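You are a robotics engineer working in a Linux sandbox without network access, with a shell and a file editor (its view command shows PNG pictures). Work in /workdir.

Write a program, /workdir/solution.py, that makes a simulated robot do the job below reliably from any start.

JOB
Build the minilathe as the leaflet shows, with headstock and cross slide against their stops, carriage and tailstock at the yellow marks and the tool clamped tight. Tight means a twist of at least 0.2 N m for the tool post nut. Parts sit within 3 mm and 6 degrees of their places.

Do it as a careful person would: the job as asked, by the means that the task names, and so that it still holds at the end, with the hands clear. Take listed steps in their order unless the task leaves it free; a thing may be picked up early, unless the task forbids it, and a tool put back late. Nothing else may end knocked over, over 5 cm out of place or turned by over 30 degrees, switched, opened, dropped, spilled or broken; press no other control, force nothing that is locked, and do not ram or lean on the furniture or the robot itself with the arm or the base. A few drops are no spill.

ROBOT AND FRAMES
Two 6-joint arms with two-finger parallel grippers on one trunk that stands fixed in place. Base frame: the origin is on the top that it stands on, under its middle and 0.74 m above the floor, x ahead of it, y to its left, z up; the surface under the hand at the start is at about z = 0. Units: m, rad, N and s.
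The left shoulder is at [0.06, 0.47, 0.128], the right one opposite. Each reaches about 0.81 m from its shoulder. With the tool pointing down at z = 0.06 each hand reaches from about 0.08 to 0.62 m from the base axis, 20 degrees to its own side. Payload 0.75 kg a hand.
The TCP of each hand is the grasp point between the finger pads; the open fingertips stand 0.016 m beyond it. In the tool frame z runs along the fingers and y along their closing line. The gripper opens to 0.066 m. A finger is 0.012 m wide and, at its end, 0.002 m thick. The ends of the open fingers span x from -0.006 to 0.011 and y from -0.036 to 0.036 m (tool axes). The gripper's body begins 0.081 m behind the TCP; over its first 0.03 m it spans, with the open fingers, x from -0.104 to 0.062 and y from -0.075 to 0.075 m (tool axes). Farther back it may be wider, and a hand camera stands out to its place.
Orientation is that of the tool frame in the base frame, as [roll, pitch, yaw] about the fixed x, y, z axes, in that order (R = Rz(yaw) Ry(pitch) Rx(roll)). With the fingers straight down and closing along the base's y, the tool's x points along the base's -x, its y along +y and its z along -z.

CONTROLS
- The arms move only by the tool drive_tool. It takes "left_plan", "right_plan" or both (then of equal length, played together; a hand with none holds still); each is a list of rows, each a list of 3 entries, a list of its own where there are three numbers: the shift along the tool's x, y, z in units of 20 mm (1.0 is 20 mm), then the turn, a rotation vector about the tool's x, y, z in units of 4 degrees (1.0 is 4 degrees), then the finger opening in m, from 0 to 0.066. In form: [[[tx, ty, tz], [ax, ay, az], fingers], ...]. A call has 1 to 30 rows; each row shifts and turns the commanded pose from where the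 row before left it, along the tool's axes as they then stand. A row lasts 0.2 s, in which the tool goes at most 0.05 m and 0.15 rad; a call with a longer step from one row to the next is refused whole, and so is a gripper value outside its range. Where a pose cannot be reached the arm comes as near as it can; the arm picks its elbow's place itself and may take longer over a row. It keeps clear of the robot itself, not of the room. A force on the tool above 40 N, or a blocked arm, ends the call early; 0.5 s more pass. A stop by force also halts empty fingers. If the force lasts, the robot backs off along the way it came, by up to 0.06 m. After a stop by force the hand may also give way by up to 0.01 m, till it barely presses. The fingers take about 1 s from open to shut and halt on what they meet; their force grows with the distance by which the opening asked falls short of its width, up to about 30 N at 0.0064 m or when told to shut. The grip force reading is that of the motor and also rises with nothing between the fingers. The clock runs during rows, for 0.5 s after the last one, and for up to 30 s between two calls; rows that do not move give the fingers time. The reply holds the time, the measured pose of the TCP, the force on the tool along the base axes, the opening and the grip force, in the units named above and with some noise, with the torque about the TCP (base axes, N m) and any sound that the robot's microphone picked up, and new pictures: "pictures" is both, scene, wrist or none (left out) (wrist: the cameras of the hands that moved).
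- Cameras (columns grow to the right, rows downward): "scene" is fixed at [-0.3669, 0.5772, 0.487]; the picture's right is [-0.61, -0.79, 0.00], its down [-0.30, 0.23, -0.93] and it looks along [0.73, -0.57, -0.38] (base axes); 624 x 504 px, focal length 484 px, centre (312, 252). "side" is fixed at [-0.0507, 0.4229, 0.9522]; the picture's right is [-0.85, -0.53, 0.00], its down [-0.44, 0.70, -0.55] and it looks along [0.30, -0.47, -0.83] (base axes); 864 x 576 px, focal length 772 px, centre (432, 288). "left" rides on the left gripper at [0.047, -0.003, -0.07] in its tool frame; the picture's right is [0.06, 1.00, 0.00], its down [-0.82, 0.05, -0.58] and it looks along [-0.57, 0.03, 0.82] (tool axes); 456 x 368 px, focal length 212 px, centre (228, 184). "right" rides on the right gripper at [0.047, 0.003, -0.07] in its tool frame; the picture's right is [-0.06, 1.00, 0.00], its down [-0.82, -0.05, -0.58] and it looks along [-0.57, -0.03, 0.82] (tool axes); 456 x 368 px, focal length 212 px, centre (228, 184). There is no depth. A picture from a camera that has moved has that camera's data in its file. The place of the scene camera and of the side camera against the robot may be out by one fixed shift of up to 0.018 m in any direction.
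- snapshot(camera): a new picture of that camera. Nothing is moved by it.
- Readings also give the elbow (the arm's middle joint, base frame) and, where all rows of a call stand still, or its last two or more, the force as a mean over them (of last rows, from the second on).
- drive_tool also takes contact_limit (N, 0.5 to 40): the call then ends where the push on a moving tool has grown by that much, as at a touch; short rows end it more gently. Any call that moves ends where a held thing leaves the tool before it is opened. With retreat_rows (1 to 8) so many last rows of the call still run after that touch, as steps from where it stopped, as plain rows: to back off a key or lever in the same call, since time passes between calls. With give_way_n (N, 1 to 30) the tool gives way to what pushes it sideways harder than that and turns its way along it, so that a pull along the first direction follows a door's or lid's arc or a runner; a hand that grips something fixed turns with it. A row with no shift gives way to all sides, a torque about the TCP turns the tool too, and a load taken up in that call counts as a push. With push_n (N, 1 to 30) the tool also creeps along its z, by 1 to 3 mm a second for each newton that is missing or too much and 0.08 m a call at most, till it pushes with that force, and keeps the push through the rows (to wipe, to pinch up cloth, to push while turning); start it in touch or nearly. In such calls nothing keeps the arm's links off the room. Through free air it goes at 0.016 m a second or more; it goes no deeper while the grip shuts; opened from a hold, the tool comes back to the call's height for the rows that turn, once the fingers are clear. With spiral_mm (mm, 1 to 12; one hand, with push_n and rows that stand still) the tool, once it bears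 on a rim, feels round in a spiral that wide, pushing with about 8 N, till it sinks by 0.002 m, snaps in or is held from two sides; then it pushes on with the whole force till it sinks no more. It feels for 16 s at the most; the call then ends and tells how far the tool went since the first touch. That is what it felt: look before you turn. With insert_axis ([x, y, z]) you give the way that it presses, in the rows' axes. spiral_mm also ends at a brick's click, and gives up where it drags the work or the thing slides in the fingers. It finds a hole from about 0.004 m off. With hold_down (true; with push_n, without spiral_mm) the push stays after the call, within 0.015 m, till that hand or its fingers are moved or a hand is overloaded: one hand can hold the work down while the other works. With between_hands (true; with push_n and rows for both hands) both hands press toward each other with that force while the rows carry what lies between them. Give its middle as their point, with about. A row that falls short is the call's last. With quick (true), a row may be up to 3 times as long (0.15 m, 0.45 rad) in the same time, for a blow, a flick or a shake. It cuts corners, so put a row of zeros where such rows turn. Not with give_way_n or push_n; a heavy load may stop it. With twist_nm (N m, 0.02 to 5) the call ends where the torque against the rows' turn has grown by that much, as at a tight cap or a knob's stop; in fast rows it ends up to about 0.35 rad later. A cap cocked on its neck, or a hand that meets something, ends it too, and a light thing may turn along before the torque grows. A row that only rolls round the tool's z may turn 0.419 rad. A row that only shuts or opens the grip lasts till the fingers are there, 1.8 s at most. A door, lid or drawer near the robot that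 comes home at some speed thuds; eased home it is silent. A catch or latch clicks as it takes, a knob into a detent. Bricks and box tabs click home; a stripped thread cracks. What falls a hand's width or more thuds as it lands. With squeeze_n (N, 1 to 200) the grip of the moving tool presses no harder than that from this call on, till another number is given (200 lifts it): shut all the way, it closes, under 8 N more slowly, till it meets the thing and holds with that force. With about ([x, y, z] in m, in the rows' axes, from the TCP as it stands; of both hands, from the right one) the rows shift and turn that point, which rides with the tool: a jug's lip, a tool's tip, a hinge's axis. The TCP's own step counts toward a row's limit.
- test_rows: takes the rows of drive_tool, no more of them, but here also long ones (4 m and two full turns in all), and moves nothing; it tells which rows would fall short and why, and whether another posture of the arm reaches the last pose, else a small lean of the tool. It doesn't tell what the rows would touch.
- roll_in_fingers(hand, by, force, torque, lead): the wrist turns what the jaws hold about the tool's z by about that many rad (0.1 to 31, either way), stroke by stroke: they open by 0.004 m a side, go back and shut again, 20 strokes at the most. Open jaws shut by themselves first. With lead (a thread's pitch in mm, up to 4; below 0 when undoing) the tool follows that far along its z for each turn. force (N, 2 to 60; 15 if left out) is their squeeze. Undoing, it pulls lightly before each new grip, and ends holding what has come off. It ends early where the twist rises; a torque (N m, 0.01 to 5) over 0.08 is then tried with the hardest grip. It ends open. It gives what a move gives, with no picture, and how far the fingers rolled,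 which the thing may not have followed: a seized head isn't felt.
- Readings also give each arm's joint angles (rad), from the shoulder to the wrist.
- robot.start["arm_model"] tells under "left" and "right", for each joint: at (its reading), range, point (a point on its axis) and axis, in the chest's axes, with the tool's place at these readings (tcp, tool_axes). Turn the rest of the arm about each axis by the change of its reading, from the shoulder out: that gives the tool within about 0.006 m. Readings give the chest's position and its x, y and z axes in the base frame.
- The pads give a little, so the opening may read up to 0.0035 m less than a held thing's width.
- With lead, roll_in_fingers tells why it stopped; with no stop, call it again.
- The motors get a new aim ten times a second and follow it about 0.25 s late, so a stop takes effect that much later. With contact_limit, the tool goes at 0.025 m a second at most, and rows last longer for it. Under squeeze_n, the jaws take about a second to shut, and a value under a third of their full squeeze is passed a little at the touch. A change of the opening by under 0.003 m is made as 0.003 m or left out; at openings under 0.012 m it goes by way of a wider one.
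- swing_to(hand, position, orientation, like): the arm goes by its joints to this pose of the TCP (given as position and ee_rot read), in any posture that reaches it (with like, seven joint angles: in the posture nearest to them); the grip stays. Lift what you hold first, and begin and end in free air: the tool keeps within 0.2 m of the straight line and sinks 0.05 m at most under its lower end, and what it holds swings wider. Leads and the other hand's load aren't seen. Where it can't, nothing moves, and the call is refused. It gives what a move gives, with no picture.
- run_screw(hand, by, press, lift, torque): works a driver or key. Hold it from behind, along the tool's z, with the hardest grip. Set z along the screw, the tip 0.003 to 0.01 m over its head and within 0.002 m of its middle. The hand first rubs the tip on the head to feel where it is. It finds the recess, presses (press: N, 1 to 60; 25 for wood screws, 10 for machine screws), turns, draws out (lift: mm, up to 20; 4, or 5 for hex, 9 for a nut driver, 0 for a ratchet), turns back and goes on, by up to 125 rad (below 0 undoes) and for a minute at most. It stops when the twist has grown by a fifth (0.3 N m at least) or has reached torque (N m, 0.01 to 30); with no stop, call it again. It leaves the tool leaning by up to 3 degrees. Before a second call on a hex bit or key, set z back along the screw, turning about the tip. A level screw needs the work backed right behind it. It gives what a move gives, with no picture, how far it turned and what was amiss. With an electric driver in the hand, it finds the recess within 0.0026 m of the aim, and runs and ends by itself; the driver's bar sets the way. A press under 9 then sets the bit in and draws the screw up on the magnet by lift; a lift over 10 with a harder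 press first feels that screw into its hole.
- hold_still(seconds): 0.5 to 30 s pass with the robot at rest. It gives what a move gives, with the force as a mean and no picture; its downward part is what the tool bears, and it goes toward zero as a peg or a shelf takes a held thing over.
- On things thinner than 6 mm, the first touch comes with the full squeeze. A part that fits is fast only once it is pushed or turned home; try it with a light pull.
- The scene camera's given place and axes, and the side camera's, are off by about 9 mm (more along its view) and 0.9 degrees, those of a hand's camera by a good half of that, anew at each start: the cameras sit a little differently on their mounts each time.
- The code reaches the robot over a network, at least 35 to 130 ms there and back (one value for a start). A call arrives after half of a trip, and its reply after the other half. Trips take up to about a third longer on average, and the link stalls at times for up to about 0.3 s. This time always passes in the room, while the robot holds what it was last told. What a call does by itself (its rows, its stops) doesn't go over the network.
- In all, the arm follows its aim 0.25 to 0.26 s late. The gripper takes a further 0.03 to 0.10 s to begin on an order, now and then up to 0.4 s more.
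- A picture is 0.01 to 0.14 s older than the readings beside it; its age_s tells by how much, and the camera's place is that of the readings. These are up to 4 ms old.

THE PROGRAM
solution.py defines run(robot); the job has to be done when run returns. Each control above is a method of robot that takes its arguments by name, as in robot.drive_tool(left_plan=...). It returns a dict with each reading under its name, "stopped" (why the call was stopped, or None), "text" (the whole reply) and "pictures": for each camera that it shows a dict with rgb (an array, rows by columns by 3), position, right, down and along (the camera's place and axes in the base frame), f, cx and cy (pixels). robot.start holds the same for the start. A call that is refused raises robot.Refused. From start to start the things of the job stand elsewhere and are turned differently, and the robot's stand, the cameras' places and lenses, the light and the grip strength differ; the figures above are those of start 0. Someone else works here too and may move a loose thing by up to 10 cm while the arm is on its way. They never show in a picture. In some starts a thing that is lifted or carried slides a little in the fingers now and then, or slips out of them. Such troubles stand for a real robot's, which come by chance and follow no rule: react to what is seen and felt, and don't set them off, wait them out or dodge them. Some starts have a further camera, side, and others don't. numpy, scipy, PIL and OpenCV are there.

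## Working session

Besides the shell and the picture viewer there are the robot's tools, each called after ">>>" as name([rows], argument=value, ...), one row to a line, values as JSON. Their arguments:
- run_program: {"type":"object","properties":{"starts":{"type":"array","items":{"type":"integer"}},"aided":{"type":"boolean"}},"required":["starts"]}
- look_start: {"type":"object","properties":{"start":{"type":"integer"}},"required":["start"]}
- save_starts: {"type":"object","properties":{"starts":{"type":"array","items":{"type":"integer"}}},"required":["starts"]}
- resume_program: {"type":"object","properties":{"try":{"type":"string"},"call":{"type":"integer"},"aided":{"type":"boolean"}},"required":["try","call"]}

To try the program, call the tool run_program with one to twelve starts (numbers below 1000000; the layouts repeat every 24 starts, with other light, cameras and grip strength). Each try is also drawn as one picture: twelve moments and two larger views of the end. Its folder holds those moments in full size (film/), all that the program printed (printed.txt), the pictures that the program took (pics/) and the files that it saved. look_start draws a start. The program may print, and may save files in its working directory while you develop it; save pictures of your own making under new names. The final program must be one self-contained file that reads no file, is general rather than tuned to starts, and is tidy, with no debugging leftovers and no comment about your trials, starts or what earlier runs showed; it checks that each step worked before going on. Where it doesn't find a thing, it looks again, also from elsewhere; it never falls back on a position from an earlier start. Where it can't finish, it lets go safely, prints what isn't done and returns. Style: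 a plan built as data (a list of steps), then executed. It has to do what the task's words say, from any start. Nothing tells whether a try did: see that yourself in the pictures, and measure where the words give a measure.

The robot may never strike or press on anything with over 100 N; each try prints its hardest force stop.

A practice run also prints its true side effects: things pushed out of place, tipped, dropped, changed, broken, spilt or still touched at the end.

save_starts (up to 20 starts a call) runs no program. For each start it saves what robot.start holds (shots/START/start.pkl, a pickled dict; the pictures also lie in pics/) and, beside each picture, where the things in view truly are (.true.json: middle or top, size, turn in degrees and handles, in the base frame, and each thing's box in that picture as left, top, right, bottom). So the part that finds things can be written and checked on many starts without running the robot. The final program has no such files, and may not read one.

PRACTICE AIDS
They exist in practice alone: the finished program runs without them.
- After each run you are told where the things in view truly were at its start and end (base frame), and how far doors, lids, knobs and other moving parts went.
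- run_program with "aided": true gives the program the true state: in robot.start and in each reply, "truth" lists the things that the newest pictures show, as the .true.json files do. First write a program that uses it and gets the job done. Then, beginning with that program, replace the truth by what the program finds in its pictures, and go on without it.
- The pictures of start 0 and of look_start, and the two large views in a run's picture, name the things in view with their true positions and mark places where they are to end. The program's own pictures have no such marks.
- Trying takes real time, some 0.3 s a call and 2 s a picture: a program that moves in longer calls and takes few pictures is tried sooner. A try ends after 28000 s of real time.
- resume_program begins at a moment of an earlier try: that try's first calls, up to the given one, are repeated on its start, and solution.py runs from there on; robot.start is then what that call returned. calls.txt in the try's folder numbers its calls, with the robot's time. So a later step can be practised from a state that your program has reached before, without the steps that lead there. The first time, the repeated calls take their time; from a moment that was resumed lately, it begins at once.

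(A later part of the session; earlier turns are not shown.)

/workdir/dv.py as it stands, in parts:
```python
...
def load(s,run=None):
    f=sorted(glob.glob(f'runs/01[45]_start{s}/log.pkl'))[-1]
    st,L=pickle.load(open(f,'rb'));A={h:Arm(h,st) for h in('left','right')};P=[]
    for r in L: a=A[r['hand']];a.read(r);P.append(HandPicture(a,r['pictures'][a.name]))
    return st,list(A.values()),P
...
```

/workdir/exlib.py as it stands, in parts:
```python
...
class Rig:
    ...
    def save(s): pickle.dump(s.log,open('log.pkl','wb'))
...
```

```bash
cd /workdir && sed -n 2545,2575p solution.py; echo ...; sed -n 2755,2813p solution.py; ls -d */ | head -30; for d in $(ls -dt tries/* runs/* try* 2>/dev/null | head -16); do echo $d $(stat -c %y $d | cut -c12-19) $(wc -l < $d/calls.txt 2>/dev/null) $(ls $d/pics 2>/dev/null | grep -c png); done
```

```text
        if not self.is_mounted(step):
            return False
        part = self.parts[step]
        short, aside, angle = step.errors(part, part.carrier)
        within = min((SLID_WITHIN if step.slides else SEATED_WITHIN) + WIDENING * self.corrections[step], PLACED_WITHIN)
        return (-(within if step.kind == "mark" else 4) < short < within and norm(aside) < PLACED_WITHIN
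                and angle < PLACED_ANGLE and (self.tight or step.kind != "screw"))

    def is_open(self, step):
        """Whether a step isn't done and something can still be done about it."""
        covered = any(other.covers == step.part and self.is_mounted(other) for other in PLAN)
        return not self.is_mounted(step) or not (self.is_done(step) or covered or self.corrections[step] >= CORRECTIONS)

    def is_within(self, step, distance):
        return self.is_mounted(step) and abs(step.errors(self.parts[step], self.parts[step].carrier)[0]) < distance

    def riding_steps(self, step):
        """The steps whose parts a step's part carries."""
        return [other for other in PLAN if other in self.parts and self.parts.get(step) in self.parts[other].chain[1:]]

    def gauge(self, part, pictures):
        """Puts a mounted part where along its way pictures bear it out best. Returns whether they don't speak against it."""
        step, onto = mounting(part), part.carrier
        shorts = np.round(step.errors(part, onto)[0] / 2) * 2 + np.arange(-22, 23, 2)
        shorts = shorts[((shorts >= 0) | (step.kind == "mark")) & (shorts < step.depth)]
        return self.measure(part, [step.pose_at(part, onto, short) for short in shorts], pictures) > CONTRADICTED

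    def inspect(self, steps, spots, distance):
        """Measures afresh, in views of some spots, how far some steps' parts are from their seats."""
        parts = [self.parts[step] for step in steps]
        for step, part in zip(steps, parts):
...
        """The step whose part is in a hand, or else the first open one; parts that later steps may shove are put right last."""
        def can_wait(step):
            return step.slides and self.is_within(step, step.leeway) and bool(self.riding_steps(step))

        held = [step for step, part in self.parts.items() if isinstance(part.carrier, Arm)]
        return next(iter(held + sorted(filter(self.is_open, PLAN), key=can_wait)), None)

    def prepare(self):
        """Makes room till there's nothing more to do."""
        for _ in range(TRIES):
            try:
                self.recover()
                if not self.make_room():
                    return
            except SETBACKS as error:
                print(f"making room: {error}")

    def build(self):
        """Does the next step again and again, till a last look finds nothing open or that step has taken too many tries."""
        tries, last_look = dict.fromkeys(PLAN + [None], 0), None
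        while tries[self.next_step()] < TRIES:
            step = self.next_step()
            try:
                self.recover()
                step = self.next_step()
                if step:
                    self.advance(step)
                elif last_look == len(self.grips_taken):
                    return
                else:
                    last_look = len(self.grips_taken)
                    self.inspect(PLAN, apply(self.named("bed").T, [(x, 0, 80) for x in (-100, 0, 105)]), 110)
                tries[step] += 1
            except SETBACKS as error:
                print(f"{step.part if step else 'last look'}: {error}")
                tries[step] += 2

    def finish(self):
        """Lets go of whatever is held and takes the hands clear."""
        self.deadline += TIME_TO_LET_GO
        for arm in self.arms * 2 if self.world else ():
            with suppress(*SETBACKS, OutOfTime):
                if self.held(arm):
                    self.free_hand(arm)
                if norm(arm.q - arm.parked) > 8 * DEG:
                    self.go(arm, arm.parked, look=False)


def run(robot):
    builder = Builder(robot)
    try:
        builder.explore()
        builder.prepare()
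        builder.build()
    except Exception as error:
        print(f"Giving up: {error}")
    builder.finish()
    left = [f"{step.part} on {step.onto}" for step in PLAN if not builder.is_done(step)]
    print("Not done: " + ", ".join(left) if left else "The lathe is built.")
old/
pics/
runs/
shots/
src/
start0/
v/
runs/034_start2020 16:25:03 1049 674
runs/034_start2036 16:22:06 894 587
runs/034_start2026 16:21:56 883 589
runs/034_start2027 16:18:53 836 556
runs/034_start2021 16:17:44 829 550
runs/034_start2023 16:15:20 836 517
runs/034_start2038 16:08:59 741 455
runs/034_start2029 16:08:50 717 447
runs/034_start2030 16:07:30 720 461
runs/034_start2033 16:06:18 729 474
runs/034_start2025 16:04:19 709 464
runs/034_start2022 15:35:13 282 188
runs/033_start1014 14:46:25 882 572
runs/033_start1026 14:42:18 824 530
runs/033_start1011 14:39:25 784 531
runs/033_start1027 14:33:43 735 486
```

>>> run_program(starts=[2046], aided=false)

```text
start 2046: the program ran to its end; ended at 1686 s after 718 calls; force stops 0; side effects: none; picture: runs/035_start2046/film.png
truly, at the start (base frame, m): lathe bed middle [0.229, -0.166, 0.026], turned 73.0 degrees; headstock middle [0.431, -0.425, 0.038], turned -87.0 degrees; spindle gear middle [0.22, 0.241, 0.033], turned -80.0 degrees; motor unit middle [0.385, 0.157, 0.032], turned -93.0 degrees; gear guard middle [0.333, 0.245, 0.078], turned -89.0 degrees; lathe chuck middle [0.263, 0.18, 0.035], turned -96.0 degrees; carriage middle [0.249, -0.402, 0.029], turned -90.0 degrees; cross slide middle [0.228, 0.054, 0.026], turned -103.0 degrees; tool post middle [0.356, -0.021, 0.006], turned 7.0 degrees; turning tool middle [0.428, -0.096, 0.023], turned -91.0 degrees; clamp ring middle [0.446, -0.28,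 0.004], turned -48.0 degrees; tailstock middle [0.452, -0.561, 0.034], turned -97.0 degrees; tail centre middle [0.3, -0.499, 0.028], turned 90.0 degrees; end stop middle [0.348, -0.594, 0.021], turned -108.0 degrees; handwheel middle [0.186, 0.181, 0.029], turned -89.0 degrees; handwheel middle [0.209, -0.466, 0.029], turned -91.0 degrees
truly, at the end (base frame, m): lathe bed middle [0.229, -0.166, 0.026], turned 73.0 degrees; headstock middle [0.201, -0.26, 0.071], turned 73.0 degrees; spindle gear middle [0.192, -0.292, 0.082], turned -17.0 degrees; motor unit middle [0.199, -0.268, 0.12], turned 73.0 degrees; gear guard middle [0.19, -0.296, 0.075], turned 73.0 degrees; lathe chuck middle [0.213, -0.222, 0.082], turned 163.0 degrees; carriage middle [0.231, -0.159, 0.049], turned 71.0 degrees; cross slide middle [0.252, -0.167, 0.074], turned 71.0 degrees; tool post middle [0.256, -0.168, 0.076], turned 72.0 degrees; turning tool middle [0.254, -0.177, 0.078], turned 72.0 degrees; clamp ring middle [0.256, -0.168, 0.086], turned -159.0 degrees; tailstock middle [0.26, -0.067, 0.066], turned 73.0 degrees; tail centre middle [0.252, -0.093, 0.082], turned 169.0 degrees; end stop middle [0.271, -0.027, 0.031], turned -107.0 degrees; handwheel middle [0.266, -0.046, 0.082], turned 163.0 degrees; handwheel middle [0.299, -0.183, 0.065], turned 72.0 degrees
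chuck: the fingers don't get round the chuck
centre: the centre doesn't go in
The lathe is built.
```

View /workdir/runs/035_start2046/film.png

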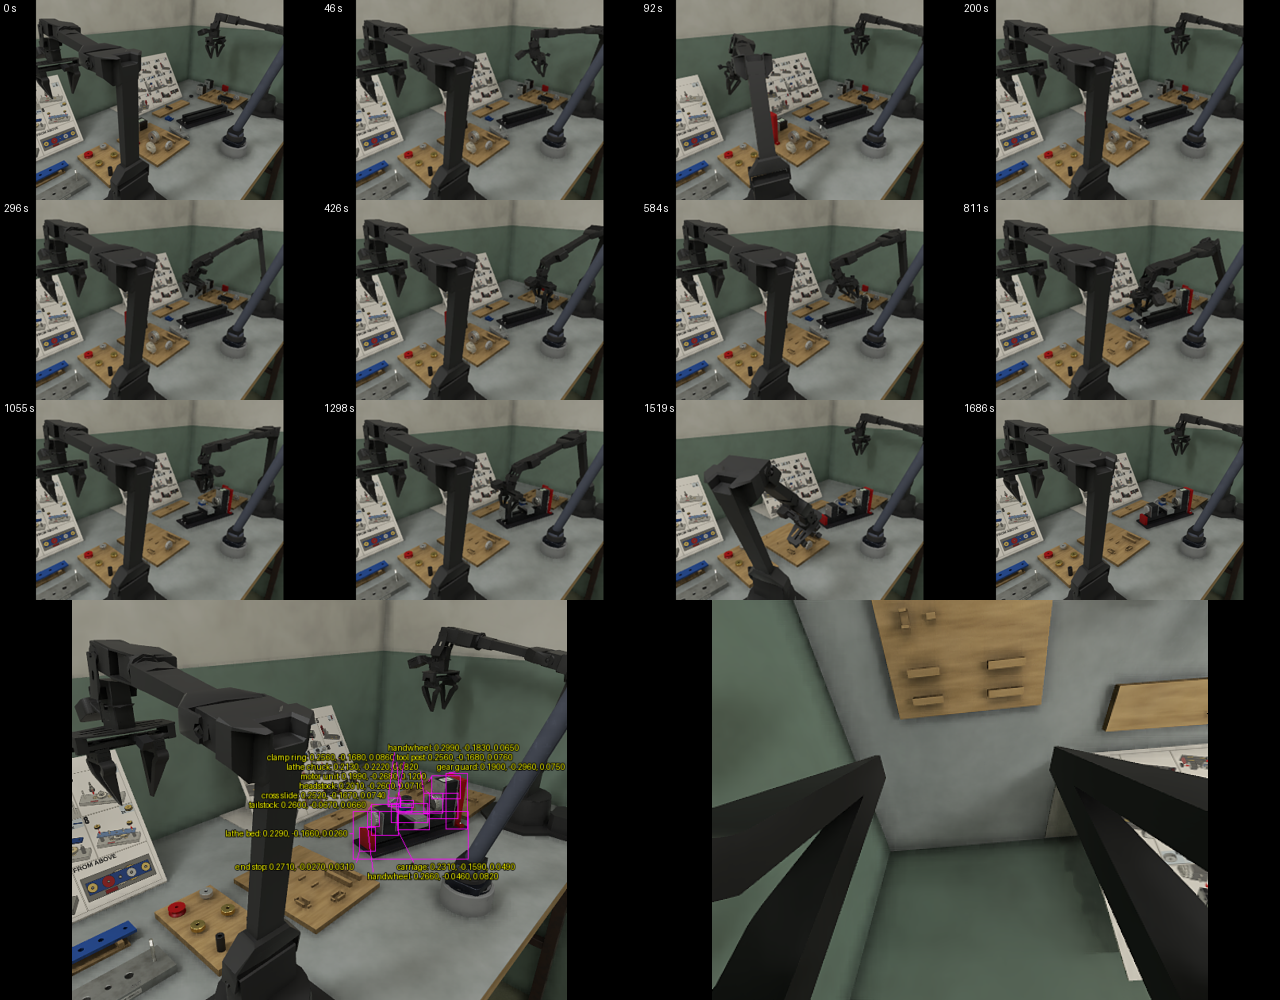

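```bash
cd /workdir && cat runs/035_start2046/printed.txt; python3 - <<'E'
import numpy as np
bed=np.array([0.229,-0.166,0.026]); a=np.radians(73)
R=np.array([[np.cos(a),-np.sin(a),0],[np.sin(a),np.cos(a),0],[0,0,1]])
P=dict(head=[0.201,-0.26,0.071],gear=[0.192,-0.292,0.082],motor=[0.199,-0.268,0.12],guard=[0.19,-0.296,0.075],chuck=[0.213,-0.222,0.082],carriage=[0.231,-0.159,0.049],slide=[0.252,-0.167,0.074],post=[0.256,-0.168,0.076],tool=[0.254,-0.177,0.078],ring=[0.256,-0.168,0.086],tail=[0.26,-0.067,0.066],centre=[0.252,-0.093,0.082],stop=[0.271,-0.027,0.031],w1=[0.266,-0.046,0.082],w2=[0.299,-0.183,0.065])
for k,v in P.items(): print(k,np.round((np.array(v)-bed)@R*1000,1))
E
grep -n "^PLAN" -A22 solution.py; ls *.py; grep -n "roll_in_fingers\|twist" runs/035_start2046/calls.txt | tail -8
```

```text
chuck: the fingers don't get round the chuck
centre: the centre doesn't go in
The lathe is built.
head [-98.1  -0.7  45. ]
gear [-131.3   -1.5   56. ]
motor [-106.3   -1.1   94. ]
guard [-135.7   -0.7   49. ]
chuck [-58.2  -1.1  56. ]
carriage [ 7.3  0.1 23. ]
slide [  5.8 -22.3  48. ]
post [  6.  -26.4  50. ]
tool [ -3.2 -27.1  52. ]
ring [  6.  -26.4  60. ]
tail [103.7  -0.7  40. ]
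centre [76.5 -0.7 56. ]
stop [145.2   0.5   5. ]
w1 [125.6  -0.3  56. ]
w2 [  4.2 -71.9  39. ]
1754:PLAN = [
1755-    Step("headstock", "bed", shift(-99.3, 0, 44), -X, 260, "stop"),
1756-    Step("gear", "headstock", shift(-25.8, 0, SPINDLE_HEIGHT) @ turn(Y, -90), X, 14.3, "shaft", backed=False),
1757-    Step("chuck", "headstock", shift(25, 0, SPINDLE_HEIGHT) @ turn(Y, 90), -X, 14.8, "shaft"),
1758-    Step("motor", "headstock", shift(0, 0, 55.9), -Z, 9.5, "drop", handle=True),
1759-    Step("guard", "bed", shift(-136.8, 0, 10.1), -Z, 11.7, "drop", approach=(-32, 0, 12), covers="gear"),
1760-    Step("carriage", "bed", shift(6, 0, 44.1), -X, 151.8, "mark"),
1761-    Step("slide", "carriage", shift(0, -13.8, 15.9), Y, 75.6, "stop"),
1762-    Step("post", "slide", shift(0, -12, 9.9), -Z, 29.6, "drop"),
1763-    Step("tool", "post", shift(-9.9, -2, 3.9), -Z, 4.8, "drop", covers="post"),
1764-    Step("ring", "post", shift(0, 0, 11.9), -Z, 17.7, "drop", covers="tool"),
1765-    Step("nut", "ring", shift(0, 0, 7.8), -Z, 9.9, "screw", covers="ring", handle=True),
1766-    Step("tailstock", "bed", shift(96, 0, 44.1), -X, 61.7, "mark", leeway=3.3),
1767-    Step("centre", "tailstock", shift(7, 0, SPINDLE_HEIGHT) @ turn(Y, -90), X, 28.8, "shaft", backed=False),
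1768-    Step("stop", "bed", shift(144.3, 0, 10.1), -Z, 11.7, "drop", approach=(13, 0, 20)),
1769-    Step("wheel", "slide", shift(0, -49.9, 4.7) @ turn(X, 90), Y, 14.8, "shaft"),
1770-    Step("wheel", "tailstock", shift(22, 0, SPINDLE_HEIGHT) @ turn(Y, 90), -X, 14.4, "shaft", backed=False),
1771-]
1772-LINE_UP = 5
1773-
1774-
1775-def mounting(thing):
1776-    """The step that has put a thing on what carries it; None if it's loose or held."""
ba.py
body.py
build.py
cal0.py
crops.py
devlib.py
devrun.py
dm.py
dv.py
e1.py
e2.py
e3.py
e4.py
e5.py
e6.py
e7.py
e8.py
ed.py
exlib.py
exp1.py
exp10.py
exp11.py
exp2.py
exp3.py
exp4.py
exp5.py
exp6.py
exp7.py
exp8.py
exp9.py
lint.py
lv.py
mock.py
mock2.py
mont.py
probe.py
probe2.py
sm.py
solution.py
t1.py
t10.py
t11.py
t12.py
t13.py
t14.py
t15.py
t16.py
t17.py
t18.py
t19.py
t2.py
t20.py
t21.py
t22.py
t23.py
t24.py
t25.py
t26.py
t27.py
t28.py
t29.py
t3.py
t30.py
t31.py
t32.py
t33.py
t34.py
t35.py
t36.py
t37.py
t38.py
t39.py
t4.py
t40.py
t41.py
t42.py
t43.py
t44.py
t5.py
t50.py
t51.py
t52.py
t53.py
t54.py
t55.py
t6.py
t60.py
t61.py
t62.py
t63.py
t64.py
t65.py
t7.py
t70.py
t71.py
t72.py
t73.py
t74.py
t75.py
t8.py
t80.py
t81.py
t82.py
t83.py
t84.py
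t85.py
t86.py
t87.py
t88.py
t89.py
t9.py
t90.py
t91.py
tr.py
xo.py
```

```bash
cd /workdir && grep -n -i '"tailstock"\|def tailstock\|"wheel"' solution.py | head -8; grep -n -A14 'def tailstock' solution.py | head -30; grep -n -i "TIGHT" solution.py | head; python3 - <<'E'
import glob,json
from PIL import Image
fs=sorted(f for f in glob.glob('runs/035_start2046/pics/*.png') if 'left' in f or 'right' in f)[-6:]
print(fs)
ims=[Image.open(f).convert('RGB') for f in fs]
w,h=ims[0].size
m=Image.new('RGB',(w*3,h*2))
for i,im in enumerate(ims): m.paste(im,((i%3)*w,(i//3)*h))
m.save('v/last2046.png')
t=json.load(open(sorted(glob.glob('shots/*/*scene*.true.json')+glob.glob('shots/*/pics/*scene*.true.json'))[0]))
for x in (t if isinstance(t,list) else t.get('things',[])):
    if 'tailstock' in str(x.get('name','')): print(x)
E
```

```text
293:    "tailstock": Shape(
310:    "wheel": disc_with_hub(17.6, 9.5, 5.8, 3.25),
332:    "tailstock": [(Y, 45.4, (0, 0, 32), (9,)), (X, 43.6, (0, 0, 18), (9,))],
338:    "wheel": [(Y, 35, (0, 0, 10.5), (8, 3))],
349:    "headstock": [Z, Y, -Y], "tailstock": [Z, X, Y, -Y], "motor": [Z, -X, Y, -Y], "carriage": [Z, -Y], "slide": [Z],
350:    "guard": [Z, X], "gear": [X, -Z], "wheel": [X, -Z], "chuck": [X, Z], "centre": [X], "post": [Z, -X, Y, -Y],
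354:WEIGHTS = {"headstock": 2.5, "motor": 2.3, "tailstock": 2.2, "chuck": 1.2, "slide": 0.8, "carriage": 0.5, "guard": 0.5}
358:                  ("chuck", shift(-8, 12.7, 34.9) @ turn(X, 90)), ("wheel", shift(-77.5, 0, 28.9) @ turn(Y, -90))],
1414:    start, tight = arm.q, np.inf
1423:        tight = min(4, gaps[:2].min() - 1)
1442:                costs[i, j] += risks.sum() if gaps.min() > tight else np.inf
1621:    """What a place costs beyond the rough cost: for tight room, strain, a poor view and likeness to failed tries."""
2163:WRIST_TURN, WRIST_FRICTION, SNUG, TIGHT, FREE_TURNS = 160 * DEG, 0.06, 0.14, 0.2, 5.6
2184:        self.grips_taken, self.tight = [], False
2426:        if step.kind == "screw" and not self.tight:
2454:                if angle < 3 * DEG or arm.width < width - 2 or twists[-1] > (2 * TIGHT if snug else SNUG):
2458:                if max(twists) > TIGHT and twists[-1] < max(twists) - 0.12:
2476:        """Turns the held nut down, stroke by stroke, till the twist shows it tight with something to spare."""
['runs/035_start2046/pics/767_right.png', 'runs/035_start2046/pics/769_right.png', 'runs/035_start2046/pics/770_right.png', 'runs/035_start2046/pics/771_right.png', 'runs/035_start2046/pics/772_right.png', 'runs/035_start2046/pics/773_right.png']
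{'name': 'tailstock', 'centre': [0.42, -0.492, 0.046], 'size': [0.059, 0.046, 0.067], 'yaw': -89.0, 'tilt': 0, 'foot_top_z': [0.013, 0.08], 'box': [426, 210, 450, 238]}
```

View /workdir/v/last2046.png

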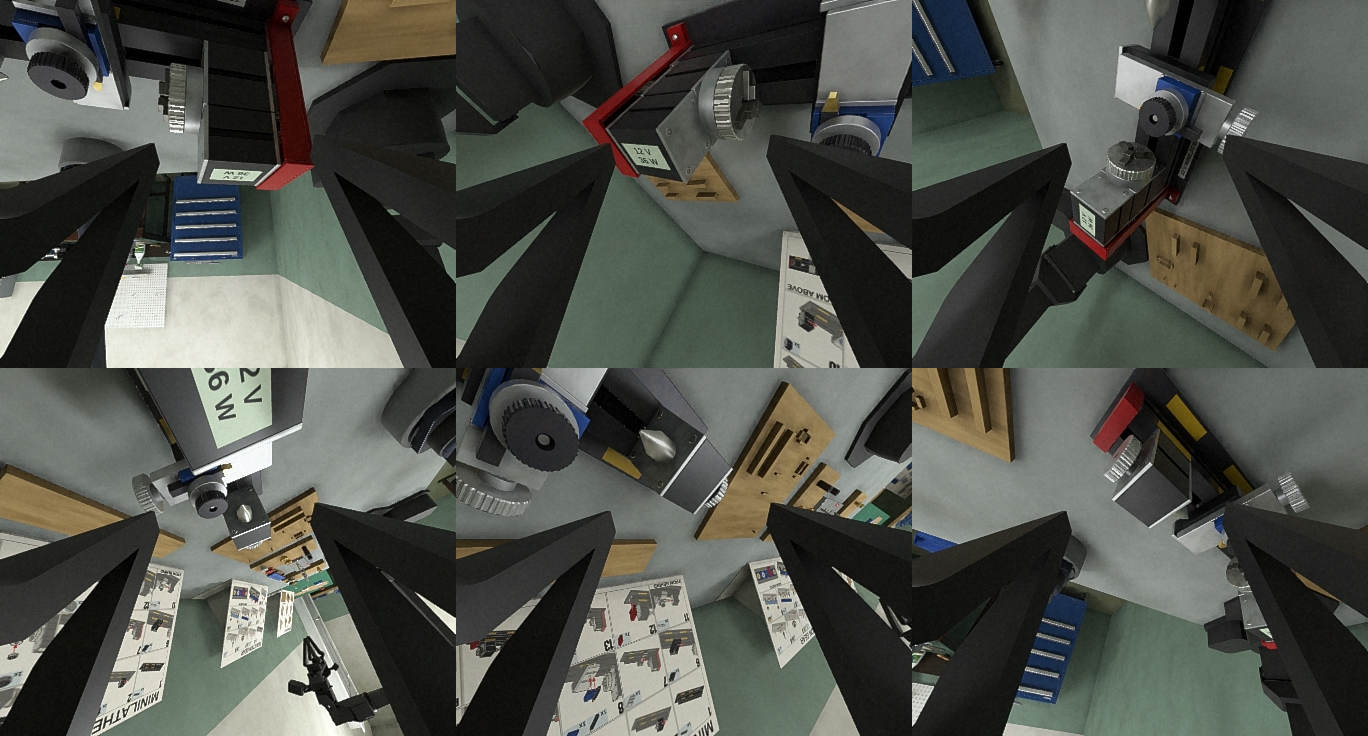

